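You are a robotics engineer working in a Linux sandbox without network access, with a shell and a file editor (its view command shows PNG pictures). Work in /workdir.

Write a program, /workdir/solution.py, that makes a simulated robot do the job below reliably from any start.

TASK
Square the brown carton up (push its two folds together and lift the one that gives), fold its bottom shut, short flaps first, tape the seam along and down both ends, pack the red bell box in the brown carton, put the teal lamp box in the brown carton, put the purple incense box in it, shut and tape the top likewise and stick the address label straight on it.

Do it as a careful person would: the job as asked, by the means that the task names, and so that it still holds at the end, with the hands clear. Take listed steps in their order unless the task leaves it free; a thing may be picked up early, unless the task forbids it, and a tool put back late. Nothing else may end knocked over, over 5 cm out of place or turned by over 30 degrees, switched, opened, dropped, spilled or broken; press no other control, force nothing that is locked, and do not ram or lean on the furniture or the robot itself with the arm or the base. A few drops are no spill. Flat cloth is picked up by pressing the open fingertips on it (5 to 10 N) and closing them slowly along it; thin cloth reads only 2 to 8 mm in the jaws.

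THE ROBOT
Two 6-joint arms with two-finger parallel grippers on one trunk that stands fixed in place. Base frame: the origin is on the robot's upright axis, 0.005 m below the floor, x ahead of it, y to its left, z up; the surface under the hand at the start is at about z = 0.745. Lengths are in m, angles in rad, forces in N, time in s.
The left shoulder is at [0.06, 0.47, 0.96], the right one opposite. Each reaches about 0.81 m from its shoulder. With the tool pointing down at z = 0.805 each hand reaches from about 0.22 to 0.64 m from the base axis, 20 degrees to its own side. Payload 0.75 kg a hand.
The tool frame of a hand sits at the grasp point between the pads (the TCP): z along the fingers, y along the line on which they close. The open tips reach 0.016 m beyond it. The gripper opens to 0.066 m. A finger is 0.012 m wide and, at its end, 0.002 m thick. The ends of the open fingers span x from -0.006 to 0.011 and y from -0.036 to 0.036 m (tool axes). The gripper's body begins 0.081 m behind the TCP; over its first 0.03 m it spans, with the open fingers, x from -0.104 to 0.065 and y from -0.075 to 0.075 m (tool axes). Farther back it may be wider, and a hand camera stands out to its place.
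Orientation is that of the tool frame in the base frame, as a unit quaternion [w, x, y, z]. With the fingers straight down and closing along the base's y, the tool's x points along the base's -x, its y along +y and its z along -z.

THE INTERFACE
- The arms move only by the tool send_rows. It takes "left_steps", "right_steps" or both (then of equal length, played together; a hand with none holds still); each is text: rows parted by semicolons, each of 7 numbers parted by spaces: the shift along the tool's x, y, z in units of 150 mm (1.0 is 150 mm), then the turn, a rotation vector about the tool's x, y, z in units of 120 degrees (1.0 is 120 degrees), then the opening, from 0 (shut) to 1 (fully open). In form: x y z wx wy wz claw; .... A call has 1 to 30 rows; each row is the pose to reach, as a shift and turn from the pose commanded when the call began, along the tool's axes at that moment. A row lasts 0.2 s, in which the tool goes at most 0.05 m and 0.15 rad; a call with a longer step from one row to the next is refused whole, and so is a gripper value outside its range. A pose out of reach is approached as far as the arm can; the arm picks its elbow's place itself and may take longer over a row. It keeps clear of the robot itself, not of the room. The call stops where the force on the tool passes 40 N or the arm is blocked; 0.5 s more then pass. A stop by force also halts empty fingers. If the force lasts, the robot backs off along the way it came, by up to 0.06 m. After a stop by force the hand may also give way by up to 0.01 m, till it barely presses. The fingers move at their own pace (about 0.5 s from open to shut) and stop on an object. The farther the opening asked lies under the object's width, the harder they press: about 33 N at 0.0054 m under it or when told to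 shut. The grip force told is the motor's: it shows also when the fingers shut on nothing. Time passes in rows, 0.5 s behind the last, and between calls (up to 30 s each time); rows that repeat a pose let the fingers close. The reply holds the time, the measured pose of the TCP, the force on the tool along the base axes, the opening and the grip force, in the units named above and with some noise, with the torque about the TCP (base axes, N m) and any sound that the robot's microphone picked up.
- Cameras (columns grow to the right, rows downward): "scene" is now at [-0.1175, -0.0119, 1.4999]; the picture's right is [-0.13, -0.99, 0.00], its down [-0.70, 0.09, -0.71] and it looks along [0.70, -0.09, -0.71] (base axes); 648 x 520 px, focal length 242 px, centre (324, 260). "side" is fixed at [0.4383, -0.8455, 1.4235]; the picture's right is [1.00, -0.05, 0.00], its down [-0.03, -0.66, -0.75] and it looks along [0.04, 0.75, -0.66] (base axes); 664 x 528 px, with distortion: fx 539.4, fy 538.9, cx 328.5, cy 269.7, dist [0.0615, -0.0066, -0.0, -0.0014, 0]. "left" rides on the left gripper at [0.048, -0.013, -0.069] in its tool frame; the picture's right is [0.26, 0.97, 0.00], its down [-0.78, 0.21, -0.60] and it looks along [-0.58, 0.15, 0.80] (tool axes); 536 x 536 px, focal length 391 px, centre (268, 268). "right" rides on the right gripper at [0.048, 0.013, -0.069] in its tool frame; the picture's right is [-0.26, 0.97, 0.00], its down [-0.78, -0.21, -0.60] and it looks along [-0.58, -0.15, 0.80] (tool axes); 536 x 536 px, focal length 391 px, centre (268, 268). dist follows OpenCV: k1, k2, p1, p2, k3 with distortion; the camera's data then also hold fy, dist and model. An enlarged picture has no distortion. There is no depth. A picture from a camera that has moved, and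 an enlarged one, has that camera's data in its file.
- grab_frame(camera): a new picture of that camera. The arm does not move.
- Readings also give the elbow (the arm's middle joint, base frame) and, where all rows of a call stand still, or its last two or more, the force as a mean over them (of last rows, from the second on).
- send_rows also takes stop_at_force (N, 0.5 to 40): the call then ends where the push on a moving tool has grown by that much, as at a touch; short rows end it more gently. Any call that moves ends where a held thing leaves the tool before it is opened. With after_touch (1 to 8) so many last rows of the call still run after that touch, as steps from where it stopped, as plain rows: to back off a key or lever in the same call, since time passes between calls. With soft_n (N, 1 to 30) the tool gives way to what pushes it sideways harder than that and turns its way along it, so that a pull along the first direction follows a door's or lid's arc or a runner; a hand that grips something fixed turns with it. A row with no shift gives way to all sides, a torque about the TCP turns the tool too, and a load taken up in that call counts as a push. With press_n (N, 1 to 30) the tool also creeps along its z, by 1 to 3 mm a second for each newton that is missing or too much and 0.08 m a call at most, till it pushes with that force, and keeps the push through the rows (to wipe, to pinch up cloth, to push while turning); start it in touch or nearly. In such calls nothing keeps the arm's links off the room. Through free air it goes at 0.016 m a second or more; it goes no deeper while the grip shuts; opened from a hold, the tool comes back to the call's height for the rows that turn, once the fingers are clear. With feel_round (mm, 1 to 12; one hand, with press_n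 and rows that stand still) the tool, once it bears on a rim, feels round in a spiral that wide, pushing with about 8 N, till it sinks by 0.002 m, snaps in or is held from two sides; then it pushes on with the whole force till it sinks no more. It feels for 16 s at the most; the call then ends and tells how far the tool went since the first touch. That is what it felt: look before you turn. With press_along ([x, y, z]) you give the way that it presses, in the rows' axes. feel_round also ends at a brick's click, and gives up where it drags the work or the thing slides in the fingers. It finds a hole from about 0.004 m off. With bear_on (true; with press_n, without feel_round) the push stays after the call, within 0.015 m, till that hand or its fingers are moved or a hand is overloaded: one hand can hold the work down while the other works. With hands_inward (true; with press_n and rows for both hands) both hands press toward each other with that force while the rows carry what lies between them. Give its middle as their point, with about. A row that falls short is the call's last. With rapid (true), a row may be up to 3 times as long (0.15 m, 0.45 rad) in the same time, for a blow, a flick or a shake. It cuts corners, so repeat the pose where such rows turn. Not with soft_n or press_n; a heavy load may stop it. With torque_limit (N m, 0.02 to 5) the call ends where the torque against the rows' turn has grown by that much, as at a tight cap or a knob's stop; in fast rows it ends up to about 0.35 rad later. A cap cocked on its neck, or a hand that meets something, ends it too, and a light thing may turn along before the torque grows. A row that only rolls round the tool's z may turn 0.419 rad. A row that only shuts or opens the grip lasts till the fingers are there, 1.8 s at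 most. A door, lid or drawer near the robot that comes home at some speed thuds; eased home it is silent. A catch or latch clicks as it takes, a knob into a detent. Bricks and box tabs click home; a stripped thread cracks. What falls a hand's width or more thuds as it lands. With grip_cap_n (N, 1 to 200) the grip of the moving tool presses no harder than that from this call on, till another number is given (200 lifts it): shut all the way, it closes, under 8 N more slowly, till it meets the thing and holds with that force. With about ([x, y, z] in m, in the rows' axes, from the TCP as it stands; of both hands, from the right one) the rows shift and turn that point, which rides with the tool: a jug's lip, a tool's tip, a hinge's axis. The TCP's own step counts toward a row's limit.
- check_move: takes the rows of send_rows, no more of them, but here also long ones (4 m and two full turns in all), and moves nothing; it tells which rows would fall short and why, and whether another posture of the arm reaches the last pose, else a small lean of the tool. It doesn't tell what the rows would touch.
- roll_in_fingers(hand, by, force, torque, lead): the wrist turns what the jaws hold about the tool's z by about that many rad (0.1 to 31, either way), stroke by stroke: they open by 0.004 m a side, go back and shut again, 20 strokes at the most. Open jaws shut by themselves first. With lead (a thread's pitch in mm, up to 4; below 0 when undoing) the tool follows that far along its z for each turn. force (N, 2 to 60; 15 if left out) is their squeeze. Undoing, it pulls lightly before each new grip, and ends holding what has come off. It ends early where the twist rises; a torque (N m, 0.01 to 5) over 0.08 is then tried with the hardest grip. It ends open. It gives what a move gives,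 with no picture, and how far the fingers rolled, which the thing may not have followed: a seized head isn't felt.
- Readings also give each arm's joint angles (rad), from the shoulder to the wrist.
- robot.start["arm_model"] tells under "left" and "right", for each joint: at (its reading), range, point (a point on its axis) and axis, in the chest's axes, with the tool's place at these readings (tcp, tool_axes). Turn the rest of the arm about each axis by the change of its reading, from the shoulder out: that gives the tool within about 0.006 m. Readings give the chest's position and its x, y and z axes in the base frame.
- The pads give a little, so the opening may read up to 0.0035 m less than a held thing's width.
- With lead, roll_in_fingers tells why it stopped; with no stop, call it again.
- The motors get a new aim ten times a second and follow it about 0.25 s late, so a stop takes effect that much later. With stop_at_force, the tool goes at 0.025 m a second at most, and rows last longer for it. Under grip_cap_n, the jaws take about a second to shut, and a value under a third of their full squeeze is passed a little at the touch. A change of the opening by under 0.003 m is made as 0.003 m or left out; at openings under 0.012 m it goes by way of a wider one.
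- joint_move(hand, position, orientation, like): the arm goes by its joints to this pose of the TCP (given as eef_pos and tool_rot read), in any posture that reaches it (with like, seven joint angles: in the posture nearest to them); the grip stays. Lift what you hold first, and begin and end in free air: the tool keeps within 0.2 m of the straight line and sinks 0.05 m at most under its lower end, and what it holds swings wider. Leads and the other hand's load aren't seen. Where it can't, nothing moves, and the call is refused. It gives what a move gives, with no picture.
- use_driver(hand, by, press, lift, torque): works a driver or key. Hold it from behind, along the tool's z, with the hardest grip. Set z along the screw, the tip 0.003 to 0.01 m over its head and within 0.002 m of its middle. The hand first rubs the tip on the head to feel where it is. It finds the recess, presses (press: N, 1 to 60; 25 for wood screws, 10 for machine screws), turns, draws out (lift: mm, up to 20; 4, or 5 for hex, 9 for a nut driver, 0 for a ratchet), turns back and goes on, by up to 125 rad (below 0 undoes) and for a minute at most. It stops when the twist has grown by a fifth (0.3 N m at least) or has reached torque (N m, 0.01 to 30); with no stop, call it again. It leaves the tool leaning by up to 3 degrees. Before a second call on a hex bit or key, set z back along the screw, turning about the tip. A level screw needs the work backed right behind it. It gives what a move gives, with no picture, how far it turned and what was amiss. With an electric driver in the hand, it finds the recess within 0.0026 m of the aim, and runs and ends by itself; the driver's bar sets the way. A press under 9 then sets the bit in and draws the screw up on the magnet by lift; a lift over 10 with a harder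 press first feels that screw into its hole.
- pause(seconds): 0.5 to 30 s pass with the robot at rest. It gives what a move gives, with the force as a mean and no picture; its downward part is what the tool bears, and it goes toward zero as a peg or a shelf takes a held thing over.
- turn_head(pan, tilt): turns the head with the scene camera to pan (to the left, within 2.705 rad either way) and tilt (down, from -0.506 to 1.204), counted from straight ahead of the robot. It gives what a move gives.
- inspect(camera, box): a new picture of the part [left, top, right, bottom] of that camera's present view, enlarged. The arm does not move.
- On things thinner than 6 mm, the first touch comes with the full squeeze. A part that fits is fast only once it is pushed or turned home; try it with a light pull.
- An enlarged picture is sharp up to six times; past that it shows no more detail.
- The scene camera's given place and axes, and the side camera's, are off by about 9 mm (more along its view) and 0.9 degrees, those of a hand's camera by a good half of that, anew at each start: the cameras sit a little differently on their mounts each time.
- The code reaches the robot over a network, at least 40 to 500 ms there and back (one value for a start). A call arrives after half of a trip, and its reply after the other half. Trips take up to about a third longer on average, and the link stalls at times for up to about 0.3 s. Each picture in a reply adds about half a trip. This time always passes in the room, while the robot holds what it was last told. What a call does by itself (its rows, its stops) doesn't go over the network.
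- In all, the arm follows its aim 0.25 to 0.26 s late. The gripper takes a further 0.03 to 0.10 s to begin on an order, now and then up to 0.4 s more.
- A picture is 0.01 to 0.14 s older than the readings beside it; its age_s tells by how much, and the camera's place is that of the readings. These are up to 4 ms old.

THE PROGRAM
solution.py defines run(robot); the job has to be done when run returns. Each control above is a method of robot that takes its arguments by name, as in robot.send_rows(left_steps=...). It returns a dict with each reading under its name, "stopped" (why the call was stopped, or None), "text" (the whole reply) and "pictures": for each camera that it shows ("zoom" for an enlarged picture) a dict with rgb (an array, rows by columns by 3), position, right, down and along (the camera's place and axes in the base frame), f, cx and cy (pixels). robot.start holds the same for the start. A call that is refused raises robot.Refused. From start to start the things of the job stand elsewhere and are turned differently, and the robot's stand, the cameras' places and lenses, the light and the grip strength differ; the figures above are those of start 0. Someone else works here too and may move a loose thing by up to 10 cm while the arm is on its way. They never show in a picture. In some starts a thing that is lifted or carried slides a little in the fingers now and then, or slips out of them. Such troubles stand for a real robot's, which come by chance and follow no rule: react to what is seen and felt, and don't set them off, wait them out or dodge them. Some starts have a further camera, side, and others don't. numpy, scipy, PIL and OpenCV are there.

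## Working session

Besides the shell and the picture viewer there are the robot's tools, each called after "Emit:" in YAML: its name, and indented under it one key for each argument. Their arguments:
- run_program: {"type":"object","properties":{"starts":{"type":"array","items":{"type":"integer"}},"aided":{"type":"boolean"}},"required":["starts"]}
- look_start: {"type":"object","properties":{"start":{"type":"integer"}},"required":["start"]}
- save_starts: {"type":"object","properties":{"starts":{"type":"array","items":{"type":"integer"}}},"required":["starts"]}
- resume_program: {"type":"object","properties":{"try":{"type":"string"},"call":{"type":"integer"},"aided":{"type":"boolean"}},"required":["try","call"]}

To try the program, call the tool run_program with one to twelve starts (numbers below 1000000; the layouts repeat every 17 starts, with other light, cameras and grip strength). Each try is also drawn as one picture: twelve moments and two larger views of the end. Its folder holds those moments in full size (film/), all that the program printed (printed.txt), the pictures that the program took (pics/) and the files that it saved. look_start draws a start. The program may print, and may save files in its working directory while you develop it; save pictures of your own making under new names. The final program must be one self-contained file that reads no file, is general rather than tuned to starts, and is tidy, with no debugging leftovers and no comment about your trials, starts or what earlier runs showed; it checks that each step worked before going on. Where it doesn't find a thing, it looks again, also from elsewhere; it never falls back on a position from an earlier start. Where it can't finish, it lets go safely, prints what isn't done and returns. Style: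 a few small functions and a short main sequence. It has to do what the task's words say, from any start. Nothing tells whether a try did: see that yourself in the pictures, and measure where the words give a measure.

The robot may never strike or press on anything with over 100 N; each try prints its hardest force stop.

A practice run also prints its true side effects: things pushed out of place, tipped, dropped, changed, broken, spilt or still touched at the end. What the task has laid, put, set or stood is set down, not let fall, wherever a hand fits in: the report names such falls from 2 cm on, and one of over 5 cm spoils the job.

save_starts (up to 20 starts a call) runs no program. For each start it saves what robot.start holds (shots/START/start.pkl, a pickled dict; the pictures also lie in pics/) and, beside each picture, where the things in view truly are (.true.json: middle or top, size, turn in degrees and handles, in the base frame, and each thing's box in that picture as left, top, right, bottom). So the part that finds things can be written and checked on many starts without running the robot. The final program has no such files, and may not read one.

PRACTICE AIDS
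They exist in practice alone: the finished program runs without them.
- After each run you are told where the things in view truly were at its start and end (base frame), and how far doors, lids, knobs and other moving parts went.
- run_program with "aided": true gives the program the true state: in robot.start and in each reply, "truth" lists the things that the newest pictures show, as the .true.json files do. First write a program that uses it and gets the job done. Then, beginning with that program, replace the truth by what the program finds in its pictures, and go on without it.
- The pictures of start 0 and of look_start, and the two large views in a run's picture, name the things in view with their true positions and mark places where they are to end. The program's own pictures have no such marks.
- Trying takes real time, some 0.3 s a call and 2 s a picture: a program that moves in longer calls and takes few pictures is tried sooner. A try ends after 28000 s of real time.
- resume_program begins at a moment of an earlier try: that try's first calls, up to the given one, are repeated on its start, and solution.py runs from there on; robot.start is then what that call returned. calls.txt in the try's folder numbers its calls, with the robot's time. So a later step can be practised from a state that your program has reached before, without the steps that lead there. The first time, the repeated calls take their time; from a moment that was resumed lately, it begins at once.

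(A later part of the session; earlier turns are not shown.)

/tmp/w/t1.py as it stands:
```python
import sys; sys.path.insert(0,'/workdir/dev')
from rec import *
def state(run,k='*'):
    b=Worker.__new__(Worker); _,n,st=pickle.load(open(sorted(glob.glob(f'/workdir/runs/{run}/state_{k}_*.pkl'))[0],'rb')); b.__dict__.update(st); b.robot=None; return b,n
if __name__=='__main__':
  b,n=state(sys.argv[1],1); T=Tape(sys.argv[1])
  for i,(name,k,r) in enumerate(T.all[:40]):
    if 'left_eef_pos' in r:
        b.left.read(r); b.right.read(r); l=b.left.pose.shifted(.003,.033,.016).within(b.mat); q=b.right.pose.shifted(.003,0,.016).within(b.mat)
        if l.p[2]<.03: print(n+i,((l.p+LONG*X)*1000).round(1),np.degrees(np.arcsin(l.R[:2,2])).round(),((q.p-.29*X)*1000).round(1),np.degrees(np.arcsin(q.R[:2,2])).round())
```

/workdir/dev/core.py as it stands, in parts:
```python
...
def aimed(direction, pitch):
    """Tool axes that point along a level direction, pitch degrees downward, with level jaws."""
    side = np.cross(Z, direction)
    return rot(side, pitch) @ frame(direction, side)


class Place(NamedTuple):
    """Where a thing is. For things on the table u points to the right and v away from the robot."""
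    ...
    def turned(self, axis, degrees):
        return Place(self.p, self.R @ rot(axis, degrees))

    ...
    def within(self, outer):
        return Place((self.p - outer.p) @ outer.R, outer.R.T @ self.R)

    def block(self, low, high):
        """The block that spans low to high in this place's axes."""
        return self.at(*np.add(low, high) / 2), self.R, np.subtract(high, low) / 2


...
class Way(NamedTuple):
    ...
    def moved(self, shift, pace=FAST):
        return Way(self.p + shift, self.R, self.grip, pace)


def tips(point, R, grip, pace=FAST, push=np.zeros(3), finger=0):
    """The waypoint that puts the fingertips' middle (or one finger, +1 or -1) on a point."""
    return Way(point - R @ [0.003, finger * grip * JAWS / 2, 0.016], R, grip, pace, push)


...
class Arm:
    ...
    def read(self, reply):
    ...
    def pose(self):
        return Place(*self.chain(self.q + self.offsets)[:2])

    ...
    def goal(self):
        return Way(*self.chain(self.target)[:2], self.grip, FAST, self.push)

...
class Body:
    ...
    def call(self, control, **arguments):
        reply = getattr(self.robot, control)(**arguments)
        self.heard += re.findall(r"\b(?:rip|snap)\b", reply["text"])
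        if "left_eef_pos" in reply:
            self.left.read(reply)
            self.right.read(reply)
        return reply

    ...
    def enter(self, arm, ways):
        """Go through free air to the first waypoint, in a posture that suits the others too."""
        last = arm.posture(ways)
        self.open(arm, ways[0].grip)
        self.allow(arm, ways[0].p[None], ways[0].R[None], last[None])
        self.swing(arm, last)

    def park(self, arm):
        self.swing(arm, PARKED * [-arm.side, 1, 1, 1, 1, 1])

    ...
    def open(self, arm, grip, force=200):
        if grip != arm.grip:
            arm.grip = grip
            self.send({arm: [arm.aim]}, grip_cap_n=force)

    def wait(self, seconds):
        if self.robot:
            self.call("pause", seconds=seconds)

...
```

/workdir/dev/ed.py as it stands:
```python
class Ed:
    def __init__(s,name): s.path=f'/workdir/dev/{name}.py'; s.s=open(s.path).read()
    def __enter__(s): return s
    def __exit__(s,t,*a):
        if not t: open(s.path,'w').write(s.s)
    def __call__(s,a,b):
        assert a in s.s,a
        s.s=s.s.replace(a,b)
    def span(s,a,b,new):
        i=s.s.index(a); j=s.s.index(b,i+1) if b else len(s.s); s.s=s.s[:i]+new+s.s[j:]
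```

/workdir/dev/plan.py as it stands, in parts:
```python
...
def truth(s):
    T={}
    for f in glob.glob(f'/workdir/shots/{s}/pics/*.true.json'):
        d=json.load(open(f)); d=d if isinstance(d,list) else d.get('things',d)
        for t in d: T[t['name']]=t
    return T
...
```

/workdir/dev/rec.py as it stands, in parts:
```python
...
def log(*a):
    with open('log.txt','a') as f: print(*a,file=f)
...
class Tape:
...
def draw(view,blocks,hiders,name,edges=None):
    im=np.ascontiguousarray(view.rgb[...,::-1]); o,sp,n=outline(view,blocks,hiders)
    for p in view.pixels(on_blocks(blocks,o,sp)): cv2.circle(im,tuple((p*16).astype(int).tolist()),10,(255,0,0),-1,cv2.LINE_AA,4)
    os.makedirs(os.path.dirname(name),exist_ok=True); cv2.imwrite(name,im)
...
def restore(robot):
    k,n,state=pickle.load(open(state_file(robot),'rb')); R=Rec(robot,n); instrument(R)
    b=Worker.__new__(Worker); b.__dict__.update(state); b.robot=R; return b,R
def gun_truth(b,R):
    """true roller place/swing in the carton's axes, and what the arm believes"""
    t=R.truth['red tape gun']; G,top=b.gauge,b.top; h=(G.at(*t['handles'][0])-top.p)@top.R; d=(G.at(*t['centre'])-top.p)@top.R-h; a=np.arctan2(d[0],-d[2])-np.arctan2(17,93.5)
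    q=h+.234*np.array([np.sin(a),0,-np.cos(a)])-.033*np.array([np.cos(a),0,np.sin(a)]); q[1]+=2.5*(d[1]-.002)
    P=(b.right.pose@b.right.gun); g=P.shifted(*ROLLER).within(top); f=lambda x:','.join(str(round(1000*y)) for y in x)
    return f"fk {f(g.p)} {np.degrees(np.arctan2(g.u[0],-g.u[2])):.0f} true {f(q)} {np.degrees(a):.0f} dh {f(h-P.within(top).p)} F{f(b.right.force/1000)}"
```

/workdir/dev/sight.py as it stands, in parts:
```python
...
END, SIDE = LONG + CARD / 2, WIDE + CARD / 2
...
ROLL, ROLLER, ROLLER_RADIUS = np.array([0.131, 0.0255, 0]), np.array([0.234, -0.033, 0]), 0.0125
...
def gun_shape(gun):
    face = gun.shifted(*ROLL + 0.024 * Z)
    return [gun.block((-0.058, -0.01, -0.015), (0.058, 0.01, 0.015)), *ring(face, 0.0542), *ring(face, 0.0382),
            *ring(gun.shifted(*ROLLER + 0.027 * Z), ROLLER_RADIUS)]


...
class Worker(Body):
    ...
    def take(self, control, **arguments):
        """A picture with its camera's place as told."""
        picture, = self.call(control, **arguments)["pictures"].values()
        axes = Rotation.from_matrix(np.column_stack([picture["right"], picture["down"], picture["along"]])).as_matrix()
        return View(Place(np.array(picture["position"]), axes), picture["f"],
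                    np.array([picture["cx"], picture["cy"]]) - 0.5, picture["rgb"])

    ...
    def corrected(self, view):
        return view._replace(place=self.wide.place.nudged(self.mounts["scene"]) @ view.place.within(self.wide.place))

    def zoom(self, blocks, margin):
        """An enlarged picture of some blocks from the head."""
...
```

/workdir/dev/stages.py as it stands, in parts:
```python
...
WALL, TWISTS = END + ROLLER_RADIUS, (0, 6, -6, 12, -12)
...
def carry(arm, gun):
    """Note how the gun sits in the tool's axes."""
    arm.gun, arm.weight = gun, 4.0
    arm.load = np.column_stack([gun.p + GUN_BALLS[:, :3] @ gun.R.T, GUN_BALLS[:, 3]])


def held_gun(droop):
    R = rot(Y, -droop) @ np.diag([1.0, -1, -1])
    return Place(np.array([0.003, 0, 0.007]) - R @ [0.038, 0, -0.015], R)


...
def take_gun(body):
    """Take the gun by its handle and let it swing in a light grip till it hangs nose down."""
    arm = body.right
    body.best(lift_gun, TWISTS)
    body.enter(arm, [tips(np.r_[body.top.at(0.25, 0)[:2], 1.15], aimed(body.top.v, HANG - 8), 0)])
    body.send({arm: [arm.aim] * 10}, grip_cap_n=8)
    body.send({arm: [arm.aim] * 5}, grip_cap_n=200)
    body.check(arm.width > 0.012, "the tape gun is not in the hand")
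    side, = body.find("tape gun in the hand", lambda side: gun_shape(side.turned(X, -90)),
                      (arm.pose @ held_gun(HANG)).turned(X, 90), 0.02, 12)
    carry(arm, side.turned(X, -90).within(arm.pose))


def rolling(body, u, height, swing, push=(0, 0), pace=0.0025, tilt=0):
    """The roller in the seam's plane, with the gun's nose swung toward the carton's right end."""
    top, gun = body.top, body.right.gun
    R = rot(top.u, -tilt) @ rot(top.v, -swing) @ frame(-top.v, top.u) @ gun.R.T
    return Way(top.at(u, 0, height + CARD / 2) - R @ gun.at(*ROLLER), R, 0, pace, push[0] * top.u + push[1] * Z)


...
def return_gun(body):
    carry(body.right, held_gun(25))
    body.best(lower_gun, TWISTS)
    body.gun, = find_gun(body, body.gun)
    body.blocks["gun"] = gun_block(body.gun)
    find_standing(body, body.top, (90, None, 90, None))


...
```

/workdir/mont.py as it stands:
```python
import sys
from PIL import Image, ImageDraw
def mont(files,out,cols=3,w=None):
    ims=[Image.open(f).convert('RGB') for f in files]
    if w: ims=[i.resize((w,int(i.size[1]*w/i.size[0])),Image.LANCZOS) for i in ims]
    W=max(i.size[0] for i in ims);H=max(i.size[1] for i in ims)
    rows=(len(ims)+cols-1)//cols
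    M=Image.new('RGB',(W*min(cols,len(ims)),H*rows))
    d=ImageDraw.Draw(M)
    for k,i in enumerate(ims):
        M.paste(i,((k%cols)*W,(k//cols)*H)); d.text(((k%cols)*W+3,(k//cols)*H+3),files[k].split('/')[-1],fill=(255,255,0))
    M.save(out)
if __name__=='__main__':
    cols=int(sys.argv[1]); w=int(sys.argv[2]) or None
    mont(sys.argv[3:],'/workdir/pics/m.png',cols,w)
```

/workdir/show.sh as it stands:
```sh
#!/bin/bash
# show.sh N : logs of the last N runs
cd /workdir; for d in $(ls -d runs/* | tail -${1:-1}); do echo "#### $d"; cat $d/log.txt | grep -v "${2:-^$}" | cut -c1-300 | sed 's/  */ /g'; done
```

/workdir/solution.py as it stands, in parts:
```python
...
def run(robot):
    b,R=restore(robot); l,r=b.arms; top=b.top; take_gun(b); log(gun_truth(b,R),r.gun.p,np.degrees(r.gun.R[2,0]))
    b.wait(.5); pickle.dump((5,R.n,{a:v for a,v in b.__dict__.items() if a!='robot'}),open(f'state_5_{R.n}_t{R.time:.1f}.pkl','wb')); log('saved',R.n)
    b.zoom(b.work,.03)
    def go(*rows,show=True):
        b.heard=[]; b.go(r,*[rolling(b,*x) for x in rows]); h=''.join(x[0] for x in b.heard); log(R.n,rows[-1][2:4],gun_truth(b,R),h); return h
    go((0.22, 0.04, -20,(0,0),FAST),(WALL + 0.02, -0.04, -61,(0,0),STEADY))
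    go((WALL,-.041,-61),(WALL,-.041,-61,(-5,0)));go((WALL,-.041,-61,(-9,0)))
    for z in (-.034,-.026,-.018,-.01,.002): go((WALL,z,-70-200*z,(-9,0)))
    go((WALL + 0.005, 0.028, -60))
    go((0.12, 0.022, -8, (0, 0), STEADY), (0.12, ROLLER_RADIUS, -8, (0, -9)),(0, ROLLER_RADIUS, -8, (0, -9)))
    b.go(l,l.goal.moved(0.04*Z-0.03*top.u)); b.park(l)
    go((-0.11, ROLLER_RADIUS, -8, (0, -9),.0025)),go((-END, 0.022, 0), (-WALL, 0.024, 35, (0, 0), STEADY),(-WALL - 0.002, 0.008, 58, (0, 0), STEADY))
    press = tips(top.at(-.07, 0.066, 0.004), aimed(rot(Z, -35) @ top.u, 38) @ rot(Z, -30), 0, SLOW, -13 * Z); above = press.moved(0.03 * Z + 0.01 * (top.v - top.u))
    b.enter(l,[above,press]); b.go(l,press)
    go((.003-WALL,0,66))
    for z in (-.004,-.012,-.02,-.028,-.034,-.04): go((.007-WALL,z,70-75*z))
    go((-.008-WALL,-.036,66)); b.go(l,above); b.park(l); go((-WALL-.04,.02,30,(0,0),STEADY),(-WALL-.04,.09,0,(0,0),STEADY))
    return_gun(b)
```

Emit:
resume_program:
  try: "073_start3"
  call: 191
  aided: true

```text
start 3: the program ran to its end; ended at 657 s after 60 calls; force stops 0; side effects: none; picture: runs/077_start3/film.png
truly, at the start (base frame, m): brown carton middle [0.44, -0.084, 0.751], turned -83.0 degrees; red bell box middle [0.527, 0.228, 0.799], turned -94.0 degrees; brown carton inside top [0.395, -0.09, 0.838], turned -83.0 degrees; teal lamp box middle [0.521, 0.128, 0.791], turned -94.0 degrees; purple incense box middle [0.609, 0.172, 0.779], turned -94.0 degrees; address label middle [0.384, 0.188, 0.837], turned -94.0 degrees; brown carton left bottom flap middle [0.346, -0.061, 0.758], turned to 0.0 degrees (shut 90.0, open 0.0); brown carton front bottom flap middle [0.346, -0.096, 0.751], turned to 0.0 degrees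 (shut 90.0, open 0.0); brown carton left wall middle [0.435, -0.049, 0.758], turned to 2.0 degrees (shut 90.0, open 0.0); brown carton back bottom flap middle [0.368, -0.265, 0.761], turned to 0.0 degrees (shut 90.0, open 0.0); label feeder middle [0.41, 0.186, 0.799], turned -94.0 degrees; brown carton back wall middle [0.461, -0.253, 0.761], turned to 178.0 degrees (shut 90.0, open 0.0); brown carton right bottom flap middle [0.376, -0.299, 0.754], turned to -0.0 degrees (shut 90.0, open 0.0); brown carton left top flap middle [0.524, -0.038, 0.758], turned to 0.0 degrees (shut 90.0, open 0.0); brown carton front top flap middle [0.533, -0.073, 0.751], turned to 0.0 degrees (shut 90.0, open 0.0); brown carton right wall middle [0.465, -0.288, 0.754], turned to 2.0 degrees (shut 90.0, open 0.0)
truly, at the end (base frame, m): brown carton middle [0.283, -0.145, 0.886], turned -70.0 degrees; red bell box middle [0.527, 0.229, 0.799], turned -94.0 degrees; brown carton inside top [0.364, -0.115, 0.931], turned -70.0 degrees; teal lamp box middle [0.52, 0.129, 0.791], turned -94.0 degrees; purple incense box middle [0.609, 0.173, 0.779], turned -94.0 degrees; address label middle [0.384, 0.189, 0.837], turned -94.0 degrees; red tape gun middle [0.438, -0.506, 0.79], turned 3.0 degrees; tape gun board middle [0.469, -0.501, 0.755], turned -86.0 degrees; brown carton right wall middle [0.408, -0.231, 0.886], turned to 88.2 degrees (shut 90.0, open 0.0); brown carton right top flap middle [0.408, -0.231, 0.796], turned to -0.0 degrees (shut 90.0, open 0.0); brown carton right bottom flap middle [0.394, -0.19, 0.933], turned to 89.9 degrees (shut 90.0, open 0.0); brown carton front top flap middle [0.284, -0.144, 0.792], turned to 1.8 degrees (shut 90.0, open 0.0); brown carton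 front bottom flap middle [0.315, -0.133, 0.963], turned to 52.5 degrees (shut 90.0, open 0.0); label feeder middle [0.41, 0.187, 0.799], turned -94.0 degrees; brown carton back bottom flap middle [0.415, -0.101, 0.962], turned to 53.4 degrees (shut 90.0, open 0.0); brown carton back wall middle [0.448, -0.089, 0.886], turned to 91.8 degrees (shut 90.0, open 0.0)
truly, parts that move: brown carton left bottom flap turns from 90 (shut) to 0 (open) degrees: 0 at the start, 0 to 90 on the way, 88.8 at the end; brown carton front bottom flap turns from 90 (shut) to 0 (open) degrees: 0 at the start, 0 to 90.3 on the way, 52.5 at the end; brown carton left wall turns from 90 (shut) to 0 (open) degrees: 2 at the start, 2 to 88.5 on the way, 88.2 at the end; brown carton back bottom flap turns from 90 (shut) to 0 (open) degrees: 0 at the start, 0 to 90.3 on the way, 53.4 at the end; brown carton back wall turns from 90 (shut) to 0 (open) degrees: 178 at the start, 91.5 to 178 on the way, 91.8 at the end; brown carton right bottom flap turns from 90 (shut) to 0 (open) degrees: -0 at the start, -0 to 90.4 on the way, 89.9 at the end; brown carton left top flap turns from 90 (shut) to 0 (open) degrees: 0 at the start, 0 to 1.1 on the way, 1.1 at the end; brown carton front top flap turns from 90 (shut) to 0 (open) degrees: 0 at the start, 0 to 2.5 on the way, 1.8 at the end
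```

```bash
cd /workdir; ./show.sh 1 heard
```

```text
#### runs/077_start3
 chose lift_gun 0 room 14 cpu 0
[196] tape gun [0.92] moved[0 0] -0 err[-1 1] -0 
[206] tape gun in the hand [0.72] moved[2 1] -4 err[ 0 1 -1] -4 
fk 216,22,15 0 true 214,18,11 -1 dh 1,0,1 F12,2,-8 [-0.0362 -0. 0.0046] -15.38370611903232
saved 207
209 (-61, (0, 0)) fk 155,0,-39 -60 true 154,-7,-35 -61 dh 1,2,0 F-8,0,5 
210 (-61, (-5, 0)) fk 136,0,-44 -59 true 137,-8,-45 -59 dh 0,2,1 F5,-6,-3 r
211 (-61, (-9, 0)) fk 134,-1,-44 -59 true 135,-8,-45 -59 dh 1,2,1 F8,-6,-3 
212 (-63.2, (-9, 0)) fk 131,-3,-39 -60 true 134,-11,-43 -59 dh 1,2,2 F8,-2,-17 
213 (-64.8, (-9, 0)) fk 130,-3,-30 -62 true 134,-13,-38 -60 dh 0,2,2 F11,-4,-18 
214 (-66.4, (-9, 0)) fk 129,-3,-24 -64 true 133,-16,-32 -61 dh 1,3,2 F10,-4,-17 
215 (-68.0, (-9, 0)) fk 128,-3,-14 -65 true 133,-21,-23 -63 dh 1,4,2 F10,-1,-18 
216 (-70.4, (-9, 0)) fk 127,-5,-2 -68 true 132,-28,-11 -65 dh 2,5,2 F10,-2,-16 
217 (-60,) fk 139,-1,29 -59 true 145,-26,19 -56 dh 1,6,3 F0,1,-16 
220 (-8, (0, -9)) fk -2,-1,11 -9 true -3,-29,12 -9 dh 0,3,2 F-3,-10,2 s
225 (-8, (0, -9)) fk -113,-2,10 -9 true -116,-31,12 -10 dh 0,2,1 F-2,-11,3 
227 (58, (0, 0)) fk -136,2,23 58 true -139,-31,22 58 dh -2,0,0 F-2,-18,0 
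232 (66,) fk -135,-1,2 64 true -136,-30,1 64 dh -2,-1,-1 F-2,-18,-2 
233 (70.3,) fk -132,-1,-3 68 true -135,-31,-6 67 dh -2,-1,0 F-1,-15,-1 
234 (70.9,) fk -132,0,-9 69 true -136,-30,-11 68 dh -3,-1,0 F-1,-3,0 
235 (71.5,) fk -130,-1,-19 70 true -133,-31,-21 69 dh -2,-1,0 F-1,-17,-1 
236 (72.1,) fk -131,0,-25 70 true -134,-32,-27 70 dh -3,-1,-1 F-1,-14,-1 
237 (72.55,) fk -130,0,-31 71 true -133,-31,-33 71 dh -2,-1,-1 F-1,-14,0 
238 (73.0,) fk -131,1,-36 71 true -133,-30,-39 71 dh -1,-1,-1 F0,-8,0 
239 (66,) fk -145,0,-35 65 true -148,-29,-37 64 dh -2,-1,0 F0,0,-12 
243 (0, (0, 0)) fk -176,1,93 -0 true -178,-30,94 -1 dh -1,0,1 F5,18,-3 
 chose lower_gun 0 room 14 cpu 0
[250] tape gun [0.89] moved[ 6 -2] -1 err[-1 1] 0 
[251] standing carton [0.63] moved[6 3] 1 88.2 err[1 1 0] 0 90 bbf=53 fbf=52 ftf=2 rbf=90
```

```bash
cd /workdir
python3 - <<'E'
import sys; sys.path.insert(0,'dev')
from ed import Ed
with Ed('stages') as e:
    e("Place(np.array([0.003, 0, 0.007]) - R @ [0.038, 0, -0.015], R)","Place(np.array([0.003, 0, 0.014]) - R @ [0.038, 0, -0.006], R)")
    e("gun.at(0.038, 0, -0.024)","gun.at(0.038, 0, -0.008)")
    e("HANG, LEFT_SWING = -20","HANG, LEFT_SWING = -16"); e("HANG - 8","HANG - 4")
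E
sed -i 's/^    return_gun(b)/    b.zoom(b.work,0); go((0.22,.08,-20,(0,0),FAST),(0.12, 0.022, -8, (0, 0), STEADY), (0.12, ROLLER_RADIUS, -8, (0, -9)),(.05, ROLLER_RADIUS, -8, (0, -9)))/' solution.py
```

```text
(no output)
```

Emit:
resume_program:
  try: "073_start3"
  call: 191
  aided: true

```text
start 3: the program ran to its end; ended at 650 s after 56 calls; force stops 0; side effects: order gun is still touched; picture: runs/078_start3/film.png
truly, at the start (base frame, m): brown carton middle [0.44, -0.084, 0.751], turned -83.0 degrees; red bell box middle [0.527, 0.228, 0.799], turned -94.0 degrees; brown carton inside top [0.395, -0.09, 0.838], turned -83.0 degrees; teal lamp box middle [0.521, 0.128, 0.791], turned -94.0 degrees; purple incense box middle [0.609, 0.172, 0.779], turned -94.0 degrees; address label middle [0.384, 0.188, 0.837], turned -94.0 degrees; brown carton left bottom flap middle [0.346, -0.061, 0.758], turned to 0.0 degrees (shut 90.0, open 0.0); brown carton front bottom flap middle [0.346, -0.096, 0.751], turned to 0.0 degrees (shut 90.0, open 0.0); brown carton left wall middle [0.435, -0.049, 0.758], turned to 2.0 degrees (shut 90.0, open 0.0); brown carton back bottom flap middle [0.368, -0.265, 0.761], turned to 0.0 degrees (shut 90.0, open 0.0); label feeder middle [0.41, 0.186, 0.799], turned -94.0 degrees; brown carton back wall middle [0.461, -0.253, 0.761], turned to 178.0 degrees (shut 90.0, open 0.0); brown carton right bottom flap middle [0.376, -0.299, 0.754], turned to -0.0 degrees (shut 90.0, open 0.0); brown carton left top flap middle [0.524, -0.038, 0.758], turned to 0.0 degrees (shut 90.0, open 0.0); brown carton front top flap middle [0.533, -0.073, 0.751], turned to 0.0 degrees (shut 90.0, open 0.0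); brown carton right wall middle [0.465, -0.288, 0.754], turned to 2.0 degrees (shut 90.0, open 0.0)
truly, at the end (base frame, m): brown carton middle [0.28, -0.145, 0.886], turned -70.0 degrees; red bell box middle [0.527, 0.229, 0.799], turned -94.0 degrees; brown carton inside top [0.361, -0.115, 0.931], turned -70.0 degrees; teal lamp box middle [0.52, 0.129, 0.791], turned -94.0 degrees; purple incense box middle [0.609, 0.173, 0.779], turned -94.0 degrees; address label middle [0.384, 0.189, 0.837], turned -94.0 degrees; red tape gun middle [0.394, -0.217, 1.072], turned 112.0 degrees; brown carton right bottom flap middle [0.39, -0.192, 0.932], turned to 90.4 degrees (shut 90.0, open 0.0); brown carton front bottom flap middle [0.32, -0.13, 0.936], turned to 90.2 degrees (shut 90.0, open 0.0); brown carton back bottom flap middle [0.404, -0.106, 0.936], turned to 90.3 degrees (shut 90.0, open 0.0); brown carton right wall middle [0.404, -0.233, 0.886], turned to 88.0 degrees (shut 90.0, open 0.0); brown carton left bottom flap middle [0.335, -0.045, 0.933], turned to 90.0 degrees (shut 90.0, open 0.0); brown carton back wall middle [0.445, -0.092, 0.886], turned to 92.0 degrees (shut 90.0, open 0.0); brown carton left wall middle [0.321, -0.003, 0.886], turned to 88.0 degrees (shut 90.0, open 0.0); brown carton right top flap middle [0.403, -0.233, 0.796], turned to -0.0 degrees (shut 90.0, open 0.0); brown carton front top flap middle [0.28, -0.145, 0.792], turned to 0.8 degrees (shut 90.0, open 0.0)
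truly, parts that move: brown carton left bottom flap turns from 90 (shut) to 0 (open) degrees: 0 at the start, 0 to 90 on the way, 90 at the end; brown carton front bottom flap turns from 90 (shut) to 0 (open) degrees: 0 at the start, 0 to 90.3 on the way, 90.2 at the end; brown carton left wall turns from 90 (shut) to 0 (open) degrees: 2 at the start, 2 to 88 on the way, 88 at the end; brown carton back bottom flap turns from 90 (shut) to 0 (open) degrees: 0 at the start, 0 to 90.3 on the way, 90.3 at the end; brown carton back wall turns from 90 (shut) to 0 (open) degrees: 178 at the start, 92 to 178 on the way, 92 at the end; brown carton right bottom flap turns from 90 (shut) to 0 (open) degrees: -0 at the start, -0 to 90.4 on the way, 90.4 at the end; brown carton left top flap turns from 90 (shut) to 0 (open) degrees: 0 at the start, 0 to 0.2 on the way, 0.2 at the end; brown carton front top flap turns from 90 (shut) to 0 (open) degrees: 0 at the start, 0 to 0.8 on the way, 0.8 at the end
```

```bash
cd /workdir; ./show.sh 1 heard
```

```text
#### runs/078_start3
 chose lift_gun 0 room 14 cpu 0
[196] tape gun [0.89] moved[0 0] -0 err[-1 1] -0 
[206] tape gun in the hand [0.52] moved[ 6 -12] 12 err[1 0 0] 4 
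fk 217,-30,15 0 true 218,-44,13 1 dh 0,-1,0 F12,2,-8 [-0.0263 -0. 0.0291] -26.925955553620714
saved 207
209 (-61, (0, 0)) fk 155,1,-39 -60 true 151,-13,-40 -60 dh -3,0,-2 F-6,-3,5 
210 (-61, (-5, 0)) fk 138,1,-44 -59 true 135,-17,-48 -58 dh -4,1,-2 F5,-6,3 r
211 (-61, (-9, 0)) fk 136,0,-45 -59 true 134,-16,-52 -58 dh -4,1,-2 F5,-8,-2 
212 (-63.2, (-9, 0)) fk 133,-2,-38 -61 true 134,-18,-52 -57 dh -5,1,0 F7,-3,-19 
213 (-64.8, (-9, 0)) fk 132,-3,-32 -62 true 134,-19,-49 -57 dh -5,1,0 F6,-2,-18 
214 (-66.4, (-9, 0)) fk 131,-2,-24 -64 true 134,-16,-44 -58 dh -5,0,1 F8,-1,-18 
215 (-68.0, (-9, 0)) fk 131,-2,-15 -65 true 134,-17,-36 -60 dh -6,1,1 F10,-2,-17 
216 (-70.4, (-9, 0)) fk 130,-2,-2 -68 true 131,-17,-23 -62 dh -5,0,2 F8,-2,-18 r
217 (-60,) fk 140,-1,30 -59 true 144,-13,10 -54 dh -6,0,1 F0,2,-16 
220 (-8, (0, -9)) fk -4,1,17 -10 true -10,-10,13 -11 dh -1,-3,-6 F-2,-7,7 rrrrrrr
225 (-8, (0, -9)) fk -116,-2,13 -10 true -130,-10,12 -14 dh 0,-4,-6 F-3,-10,4 rrrrr
227 (58, (0, 0)) fk -140,0,9 56 true -134,-12,2 56 dh 6,-6,-7 F-2,-18,-2 
232 (66,) fk -136,-2,0 64 true -130,-10,-7 63 dh 7,-7,-5 F-3,-18,-1 
233 (70.3,) fk -135,-4,-4 67 true -130,-13,-13 66 dh 8,-7,-5 F-1,-10,-1 
234 (70.9,) fk -135,-2,-10 68 true -130,-14,-19 67 dh 7,-7,-4 F-2,-7,0 
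235 (71.5,) fk -135,-2,-18 69 true -130,-14,-27 68 dh 8,-7,-4 F-3,-13,-2 
236 (72.1,) fk -135,-2,-28 70 true -131,-14,-39 68 dh 8,-6,-4 F-3,-13,0 
237 (72.55,) fk -135,-2,-32 70 true -130,-14,-42 69 dh 8,-7,-4 F-1,-14,1 
238 (73.0,) fk -135,-2,-38 71 true -131,-14,-50 69 dh 8,-6,-4 F-2,-13,1 
239 (66,) fk -145,-1,-35 64 true -142,-11,-46 63 dh 7,-7,-5 F0,3,-12 
243 (0, (0, 0)) fk -175,0,92 -0 true -183,-12,84 -2 dh -1,-6,-9 F4,18,-6 s
247 (-8, (0, -9)) fk 45,1,16 -11 true 23,-9,14 -16 dh 0,-2,-11 F-3,-8,6 rrrrr
```

```bash
cd /workdir; for r in 060 061 062; do echo "## $r"; grep -v "^\s*$" runs/${r}_start0/log.txt | sed 's/  */ /g' | grep -i "roller\|heard" | cut -c1-90 | sed 's/yaw/y/;s/tilt/ti/;s/roller//' | paste -sd' ' | cut -c1-1700; done; tail -22 runs/062_start0/solution.py | cut -c1-220
```

```text
## 060
  -0.1346 -0.0153 -0.0108 t 56.5 y -72.0 ti 88    -0.1358 -0.017 -0.013 t 58.0 y -72.0 ti 88    -0.1346 -0.0189 -0.0108 t 60.6 y -72.0 ti 88    -0.1356 -0.018 -0.0147 t 61.8 y -72.0 ti 88    -0.1358 -0.02 -0.0151 t 63.8 y -71.0 ti 88    -0.1345 -0.0192 -0.012 t 66.1 y -71.0 ti 89    -0.1348 -0.0181 -0.0139 t 69.2 y -72.0 ti 89    -0.1355 -0.017 -0.0149 t 71.1 y -71.0 ti 89    -0.1354 -0.0166 -0.0138 t 71.7 y -72.0 ti 89    -0.134 -0.0183 -0.0138 t 71.7 y -72.0 ti 89  [370] send_rows: None ['heard: snap']
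## 061
[355] send_rows: None ['heard: rip']   -0.1367 0.0109 -0.0113 t 56.0 y -62.0 ti 91    -0.1368 0.01 -0.0473 t 55.3 y -63.0 ti 91  [363] send_rows: None ['heard: snap']
## 062
  -0.1351 -0.0252 -0.0104 t 66.3 y -63.0 ti 91    -0.1361 -0.0221 -0.0116 t 65.6 y -63.0 ti 91    -0.1353 -0.0185 -0.0106 t 66.2 y -63.0 ti 91    -0.1357 -0.0145 -0.0126 t 65.6 y -62.0 ti 91    -0.1358 -0.01 -0.0116 t 65.6 y -63.0 ti 91    -0.1363 -0.0064 -0.0136 t 65.6 y -63.0 ti 91    -0.1363 0.0025 -0.0116 t 65.6 y -63.0 ti 91    -0.138 0.0002 -0.0326 t 54.2 y -63.0 ti 91  [371] send_rows: None ['heard: rip']   -0.1364 0.0009 -0.0319 t 56.1 y -63.0 ti 91  [373] send_rows: None ['heard: rip, snap, rip']   -0.1335 -0.0113 -0.0554 t 61.9 y -81.0 ti 91  [378] send_rows: None ['heard: snap']
import sys; sys.path.insert(0,'/workdir/dev')
from dbg import *
from stages import *
def run(robot):
    b=Dev(robot,('058_start0',350)); l,r=b.left,b.right; T=0.745; B=b.B; V=np.array([0.33,-0.03,0.85])
    carry(r,r.gun)
    top=Place(np.array([0.383,-0.172,0.849]),rot(Z,-64)); wall=LONG+CARD/2+ROLLER_RADIUS-0.002
    press = tips(top.at(-0.07, 0.068, 0.004), aimed(rot(Z, -35) @ top.u, 38) @ rot(Z, -30), 0, SLOW, -13 * Z)
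    b.enter(l, [press.moved(0.04 * Z+0.02*top.v), press]); b.go(l, press); b.rep('press')
    for z,sweep in ((-.006,[(70,v,0) for v in (-.036,-.032,-.028,-.024,-.02,-.016,-.008)]),(-.026,[(t,-.008,0) for t in (59,60.5,62,64,66,70)]),(-.045,[(68,-.008,y) for y in (-16,-12,-9,-6,-3,0)])):
        for t,v,y in sweep:
            P=top.shifted(-wall,v,0,y).shifted(wall,0); roll=partial(rolling,r,P)
            b.heard=''; b.go(r,roll(-wall-0.012,z,t),roll(-wall-0.008,z,t),roll(-wall,z,t,8*top.u),roll(-wall,z-0.006,t,8*top.u,0.003)); roller(b,top.p,top.u)
            b.go(r,roll(-wall-0.012,z,t))
            if 'rip' in b.heard.replace('grip',''): break
    b.go(l,l.goal.moved(0.04*Z+0.02*top.v)); b.park(l)
    b.go(r,roll(-wall - 0.04, 0.02, 30, pace=STEADY), roll(-wall - 0.04, 0.09, 0, pace=STEADY),roll(0,0.12,0,pace=FAST)); b.rep('end',V,0.15)
```

```bash
cd /workdir; python3 mont.py 1 500 $(ls runs/078_start3/pics/*zoom.png | tail -1); tail -12 runs/061_start0/solution.py | cut -c1-200; grep -n "wall" runs/050_start0/solution.py | cut -c1-250 | tail -5;  sed 's/  */ /g' runs/050_start0/log.txt | grep -i "roller\|heard" | tail -14 | cut -c1-70 | paste -sd' '
```

```text
    carry(r,r.gun)
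    top=Place(np.array([0.383,-0.172,0.849]),rot(Z,-64)); wall=LONG+CARD/2+ROLLER_RADIUS-0.002
    press = tips(top.at(-0.07, 0.068, 0.004), aimed(rot(Z, -35) @ top.u, 38) @ rot(Z, -30), 0, SLOW, -13 * Z)
    b.enter(l, [press.moved(0.04 * Z+0.02*top.v), press]); b.go(l, press); b.rep('press')
    roll=partial(rolling,r,top); z=-0.006
    for t,f in ((60,8),(62,8),(64,8),(66,8),(68,8),(70,8),(73,8),(76,8),(76,8),(76,8)):
        b.heard=''; b.go(r,roll(-wall-0.004,z,t),roll(-wall,z,t,f*top.u),roll(-wall,z-0.008,t,f*top.u,0.003)); b.st(f'{t} {f} {z:.3f}','r'); roller(b,top.p,top.u)
        if 'rip' in b.heard.replace('grip',''):
            b.go(r,roll(-wall,-0.047,t,f*top.u)); b.rep('down'); roller(b,top.p,top.u); break
    b.view(V,0.15); b.view(V,0.15,'side')
    b.go(r,roll(-wall-0.012,-0.04,t)); b.go(l,l.goal.moved(0.04*Z+0.02*top.v)); b.park(l)
    b.go(r,roll(-wall - 0.04, 0.02, 30, pace=STEADY), roll(-wall - 0.04, 0.09, 0, pace=STEADY)); b.rep('end',V,0.15)
 roller -0.1374 -0.0035 -0.0144 t 74.2 yaw -45.0 tilt 90   roller -0.1377 -0.0046 -0.0178 t 73.6 yaw -45.0 tilt 90  [188] send_rows: None ['heard: rip']  roller -0.1366 -0.0064 -0.0214 t 74.2 yaw -45.0 tilt 90   roller -0.137 -0.0053 -0.0298 t 73.6 yaw -45.0 tilt 90   roller -0.1377 -0.0064 -0.0377 t 73.6 yaw -46.0 tilt 90  [191] send_rows: None ['heard: rip']  roller -0.136 -0.0074 -0.0416 t 74.2 yaw -46.0 tilt 90   roller -0.137 -0.0074 -0.0498 t 73.6 yaw -46.0 tilt 90   roller -0.137 -0.0074 -0.0568 t 73.6 yaw -46.0 tilt 90   roller -0.137 -0.0074 -0.0618 t 73.6 yaw -46.0 tilt 90   roller -0.137 -0.0074 -0.0618 t 73.6 yaw -46.0 tilt 90  [196] send_rows: None ['heard: snap']  roller 0.2177 0.0 0.0612 t -1.8 yaw 152.0 tilt 89 
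```

View /workdir/pics/m.png

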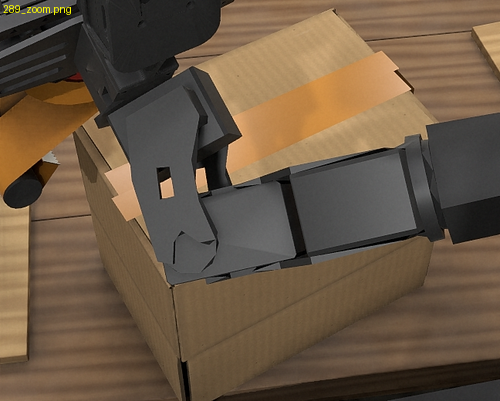

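```bash
cd /workdir
cd /tmp/w; cat > t5.py <<'E'
from t1 import *
ims=[]
for run,n0,hang in (('073_start3',87,-10),('076_start3',191,-10),('077_start3',191,-20),('078_start3',191,-16)):
    b,n=state(run,5); T=Tape(run); i=max(i for i,(nm,_,_) in enumerate(T.all[:n-n0+1]) if nm=='inspect'); T.i=i-1; b.robot=T
    view=b.corrected(b.take('inspect')); R=type('R',(),dict(truth={t['name']:t for t in T.all[i][2]['truth']})); arm=b.right; print(run,gun_truth(b,R))
    shape=lambda side: gun_shape(side.turned(X,-90))
    (side,),share,_=b.fit(view,shape,(arm.pose@held_gun(hang)).turned(X,90),.02,20); carry(arm,side.turned(X,-90).within(arm.pose)); print('   ',round(share,2),gun_truth(b,R))
    draw(view,shape(side),[],f'/tmp/w/g/{run}.png')
E
python3 t5.py; cd /workdir; python3 mont.py 2 560 /tmp/w/g/07[37]*.png
```

```text
073_start3 fk 216,-9,12 0 true 216,-17,13 -0 dh 0,1,1 F10,1,-6
    0.69 fk 216,-8,10 0 true 216,-17,13 -0 dh 0,1,3 F10,1,-6
076_start3 fk 216,10,11 0 true 216,7,8 0 dh 0,0,0 F11,4,-7
    0.69 fk 216,10,10 0 true 216,7,8 0 dh 0,0,1 F11,4,-7
077_start3 fk 216,22,15 0 true 214,18,11 -1 dh 1,0,1 F10,3,-9
    0.71 fk 216,21,16 0 true 214,18,11 -1 dh 1,0,0 F10,3,-9
078_start3 fk 217,-30,15 0 true 218,-44,13 1 dh 0,-1,0 F12,3,-9
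    0.68 fk 217,-40,16 0 true 218,-44,13 1 dh 0,-1,0 F12,3,-9
```

View /workdir/pics/m.png

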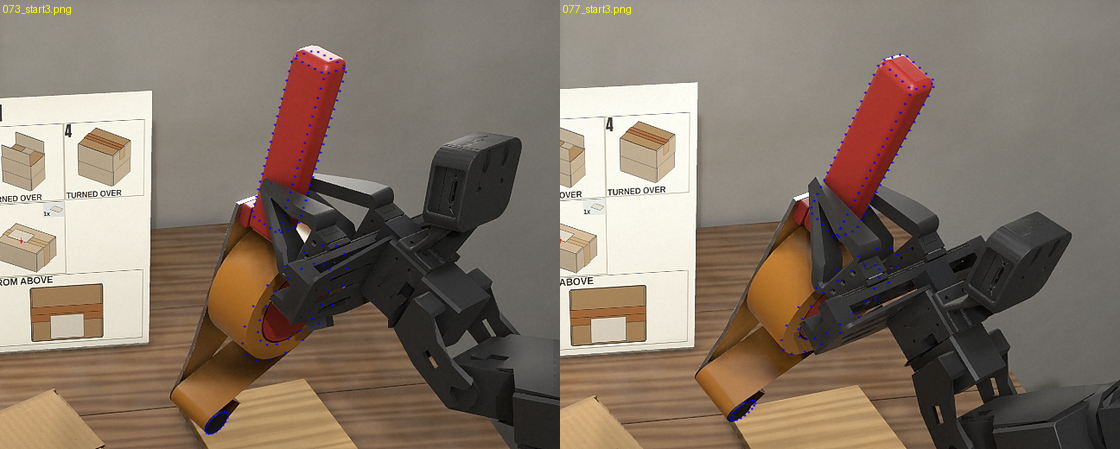

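```bash
cd /workdir && python3 - <<'E'
import sys; sys.path.insert(0,'dev')
from ed import Ed
with Ed('stages') as e:
    e("Place(np.array([0.003, 0, 0.014]) - R @ [0.038, 0, -0.006], R)","Place(np.array([0.003, 0, 0.013]) - R @ [0.038, 0, -0.013], R)")
    e("gun.at(0.038, 0, -0.008)","gun.at(0.038, 0, -0.018)")
    e("HANG - 4","HANG - 7"); e("0.02, 12)\n    carry","0.02, 20)\n    carry")
s=open('solution.py').read()
s=s.replace("h=''.join","b.call('grab_frame',camera='right'); h=''.join").replace("(-WALL - 0.002, 0.008, 58","(-WALL - 0.008, 0.008, 56").replace(".007-WALL",".009-WALL")
s=s[:s.index("    b.zoom(b.work,0)")]+"    return_gun(b); b.wait(.5); pickle.dump((7,R.n,{a:v for a,v in b.__dict__.items() if a!='robot'}),open(f'state_7_{R.n}_t{R.time:.1f}.pkl','wb')); log('saved',R.n)\n"
open('solution.py','w').write(s)
E
sed -i 's/2.5\*(d\[1\]-.002)/2.5*(d[1]-.0005)/' dev/rec.py
```

```text
(no output)
```

Emit:
resume_program:
  try: "073_start3"
  call: 191
  aided: true

```text
start 3: the program ran to its end; ended at 662 s after 82 calls; force stops 0; side effects: none; picture: runs/079_start3/film.png
truly, at the start (base frame, m): brown carton middle [0.44, -0.084, 0.751], turned -83.0 degrees; red bell box middle [0.527, 0.228, 0.799], turned -94.0 degrees; brown carton inside top [0.395, -0.09, 0.838], turned -83.0 degrees; teal lamp box middle [0.521, 0.128, 0.791], turned -94.0 degrees; purple incense box middle [0.609, 0.172, 0.779], turned -94.0 degrees; address label middle [0.384, 0.188, 0.837], turned -94.0 degrees; brown carton left bottom flap middle [0.346, -0.061, 0.758], turned to 0.0 degrees (shut 90.0, open 0.0); brown carton front bottom flap middle [0.346, -0.096, 0.751], turned to 0.0 degrees (shut 90.0, open 0.0); brown carton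 left wall middle [0.435, -0.049, 0.758], turned to 2.0 degrees (shut 90.0, open 0.0); brown carton back bottom flap middle [0.368, -0.265, 0.761], turned to 0.0 degrees (shut 90.0, open 0.0); label feeder middle [0.41, 0.186, 0.799], turned -94.0 degrees; brown carton back wall middle [0.461, -0.253, 0.761], turned to 178.0 degrees (shut 90.0, open 0.0); brown carton right bottom flap middle [0.376, -0.299, 0.754], turned to -0.0 degrees (shut 90.0, open 0.0); brown carton left top flap middle [0.524, -0.038, 0.758], turned to 0.0 degrees (shut 90.0, open 0.0); brown carton front top flap middle [0.533, -0.073, 0.751], turned to 0.0 degrees (shut 90.0, open 0.0); brown carton right wall middle [0.465, -0.288, 0.754], turned to 2.0 degrees (shut 90.0, open 0.0)
truly, at the end (base frame, m): brown carton middle [0.279, -0.141, 0.886], turned -71.0 degrees; red bell box middle [0.527, 0.229, 0.799], turned -94.0 degrees; brown carton inside top [0.361, -0.113, 0.931], turned -71.0 degrees; teal lamp box middle [0.52, 0.129, 0.791], turned -94.0 degrees; purple incense box middle [0.609, 0.173, 0.779], turned -94.0 degrees; address label middle [0.384, 0.189, 0.837], turned -94.0 degrees; red tape gun middle [0.444, -0.505, 0.79], turned 3.0 degrees; tape gun board middle [0.469, -0.501, 0.755], turned -86.0 degrees; brown carton right wall middle [0.402, -0.23, 0.886], turned to 88.0 degrees (shut 90.0, open 0.0); brown carton right top flap middle [0.402, -0.23, 0.796], turned to -0.0 degrees (shut 90.0, open 0.0); brown carton right bottom flap middle [0.389, -0.189, 0.932], turned to 90.4 degrees (shut 90.0, open 0.0); brown carton front bottom flap middle [0.32, -0.127, 0.936], turned to 90.2 degrees (shut 90.0, open 0.0); brown carton front top flap middle [0.279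, -0.141, 0.792], turned to 0.5 degrees (shut 90.0, open 0.0); label feeder middle [0.41, 0.187, 0.799], turned -94.0 degrees; brown carton back bottom flap middle [0.404, -0.104, 0.936], turned to 90.3 degrees (shut 90.0, open 0.0); brown carton back wall middle [0.445, -0.089, 0.886], turned to 92.0 degrees (shut 90.0, open 0.0)
truly, parts that move: brown carton left bottom flap turns from 90 (shut) to 0 (open) degrees: 0 at the start, 0 to 90 on the way, 90 at the end; brown carton front bottom flap turns from 90 (shut) to 0 (open) degrees: 0 at the start, 0 to 90.3 on the way, 90.2 at the end; brown carton left wall turns from 90 (shut) to 0 (open) degrees: 2 at the start, 2 to 88 on the way, 88 at the end; brown carton back bottom flap turns from 90 (shut) to 0 (open) degrees: 0 at the start, 0 to 90.3 on the way, 90.3 at the end; brown carton back wall turns from 90 (shut) to 0 (open) degrees: 178 at the start, 92 to 178 on the way, 92 at the end; brown carton right bottom flap turns from 90 (shut) to 0 (open) degrees: -0 at the start, -0 to 90.4 on the way, 90.4 at the end; brown carton left top flap turns from 90 (shut) to 0 (open) degrees: 0 at the start, 0 to 0.2 on the way, 0.2 at the end; brown carton front top flap turns from 90 (shut) to 0 (open) degrees: 0 at the start, 0 to 0.5 on the way, 0.5 at the end
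```

```bash
cd /workdir; ./show.sh 1 heard; f=($(ls runs/079_start3/pics/*right.png | tail -22)); python3 mont.py 4 300 ${f[0]} ${f[7]} ${f[9]} ${f[17]}
```

```text
#### runs/079_start3
 chose lift_gun 0 room 14 cpu 0
[196] tape gun [0.93] moved[0 0] -0 err[-1 1] -0 
[206] tape gun in the hand [0.7] moved[ 5 -4] 8 err[-1 0 0] 38 
fk 216,-18,10 -0 true 215,-21,10 -0 dh 0,1,0 F13,3,-7 [-0.0308 -0. 0.0137] -22.96523143207912
saved 207
210 (-61, (0, 0)) fk 154,-1,-39 -60 true 153,-3,-39 -60 dh -1,2,0 F-7,-2,5 
212 (-61, (-5, 0)) fk 137,1,-44 -59 true 137,-4,-46 -59 dh -1,3,0 F6,-5,-4 r
214 (-61, (-9, 0)) fk 135,0,-46 -59 true 136,-3,-51 -57 dh -1,2,1 F7,-6,1 
216 (-63.2, (-9, 0)) fk 131,-2,-39 -60 true 135,-4,-51 -57 dh -2,1,2 F7,-2,-17 
218 (-64.8, (-9, 0)) fk 130,-3,-31 -62 true 135,-7,-47 -57 dh -2,2,2 F9,-1,-18 
220 (-66.4, (-9, 0)) fk 131,-3,-23 -64 true 134,-5,-38 -60 dh -3,2,1 F7,-1,-17 
222 (-68.0, (-9, 0)) fk 131,-2,-15 -65 true 134,-5,-30 -61 dh -2,2,2 F9,-2,-19 r
224 (-70.4, (-9, 0)) fk 130,-2,-2 -68 true 132,-4,-17 -63 dh -2,1,2 F10,-3,-17 
226 (-60,) fk 140,0,29 -59 true 144,-3,14 -55 dh -3,2,1 F0,1,-16 
230 (-8, (0, -9)) fk -3,0,14 -10 true -11,-2,14 -12 dh 0,-1,-2 F-3,-9,5 rrrrrrr
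236 (-8, (0, -9)) fk -116,-1,12 -10 true -124,-6,13 -12 dh 0,-3,-2 F-2,-10,4 rrrrr
239 (56, (0, 0)) fk -147,0,9 54 true -149,-3,2 53 dh 1,-5,-3 F-2,-20,-4 
245 (66,) fk -135,-1,1 64 true -137,-6,-6 63 dh 2,-5,-1 F-2,-15,-2 
247 (70.3,) fk -131,-3,-4 68 true -134,-7,-13 66 dh 2,-5,-1 F-1,4,-1 
249 (70.9,) fk -131,-3,-11 69 true -133,-8,-19 67 dh 2,-5,-2 F0,5,1 
251 (71.5,) fk -131,-4,-21 70 true -134,-9,-30 68 dh 1,-5,-2 F-2,-8,1 
253 (72.1,) fk -131,-2,-29 70 true -133,-9,-39 68 dh 2,-5,-2 F-2,-16,0 
255 (72.55,) fk -132,-2,-33 70 true -134,-8,-43 68 dh 2,-5,-1 F-1,-16,1 
257 (73.0,) fk -131,-2,-38 71 true -134,-6,-47 69 dh 1,-5,-1 F-2,-15,1 
259 (66,) fk -145,-1,-35 65 true -148,-8,-44 63 dh 2,-5,-2 F0,-1,-12 
264 (0, (0, 0)) fk -175,-1,92 -0 true -183,-7,90 -2 dh 0,-4,-3 F5,18,-4 s
 chose lower_gun 0 room 14 cpu 0
[271] tape gun [0.92] moved[12 -1] -1 err[-1 1] 0 
[272] standing carton [0.73] moved[3 1] 0 88.0 err[0 0 0] 0 90 bbf=90 fbf=90 rbf=90
saved 273
```

View /workdir/pics/m.png

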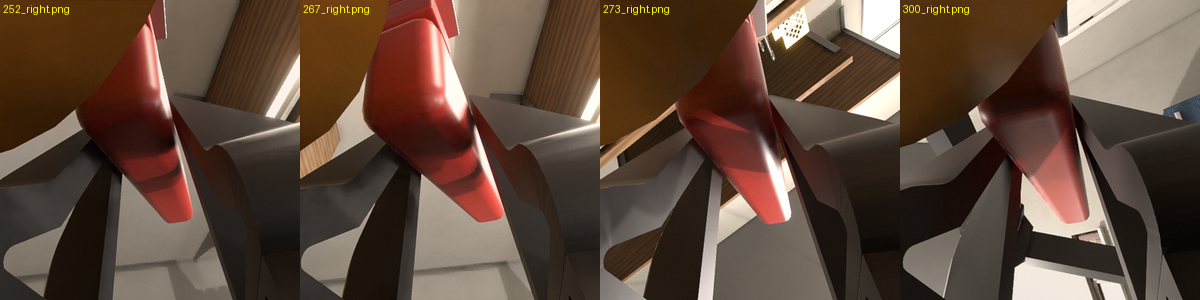

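```bash
cd /workdir && cat > solution.py <<'E'
import sys; sys.path.insert(0,'/workdir/dev')
from rec import *
def run(robot):
    b,R=restore(robot); l,r=b.arms; top=b.top
    b.zoom(b.work,.03)
    def go(*rows,show=True):
        b.heard=[]; b.go(r,*[rolling(b,*x) for x in rows]); h=''.join(x[0] for x in b.heard)
        if show: log(R.n,rows[-1][2:4],gun_truth(b,R),'c',round(1000*(b.gauge.at(*R.truth['brown carton']['centre'])-top.p)@top.u),h)
        return h
    go((0.22, 0.04, -20,(0,0),FAST),(0.12, 0.022, -8, (0, 0), STEADY), (0.12, ROLLER_RADIUS, -8, (0, -9)),(0, ROLLER_RADIUS, -8, (0, -9)),show=0)
    b.go(l,l.goal.moved(0.04*Z-0.03*top.u)); b.park(l)
    go((-0.11, ROLLER_RADIUS, -8, (0, -9),.0025),(-END, 0.022, 0), (-WALL, 0.024, 35, (0, 0), STEADY),(-WALL - 0.008, 0.008, 56, (0, 0), STEADY))
    press = tips(top.at(-.07, 0.066, 0.004), aimed(rot(Z, -35) @ top.u, 38) @ rot(Z, -30), 0, SLOW, -18 * Z); above = press.moved(0.03 * Z + 0.01 * (top.v - top.u))
    b.enter(l,[above,press]); b.go(l,press)
    go((-WALL,0,66),(.009-WALL,-.012,70))
    for bite,z,s in [(.014,-.016,72),(.014,-.02,78),(.02,-.024,80),(.02,-.028,86)]:
        go((bite-WALL,z,s))
        if s==78: b.zoom([top.block((-.16,-.02,-.04),(-.11,.02,.01))],0)
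    go((-.012-WALL,-.03,70),(-WALL-.04,.02,30,(0,0),STEADY),(-WALL-.04,.09,0,(0,0),STEADY))
    go((-WALL-.03,.02,40,(0,0),STEADY),(-WALL-.012,-.005,60,(0,0),STEADY))
    for bite,z,s in [(.004,-.01,68),(.009,-.015,70),(.009,-.04,72)]: go((bite-WALL,z,s))
E
```

```text
(no output)
```

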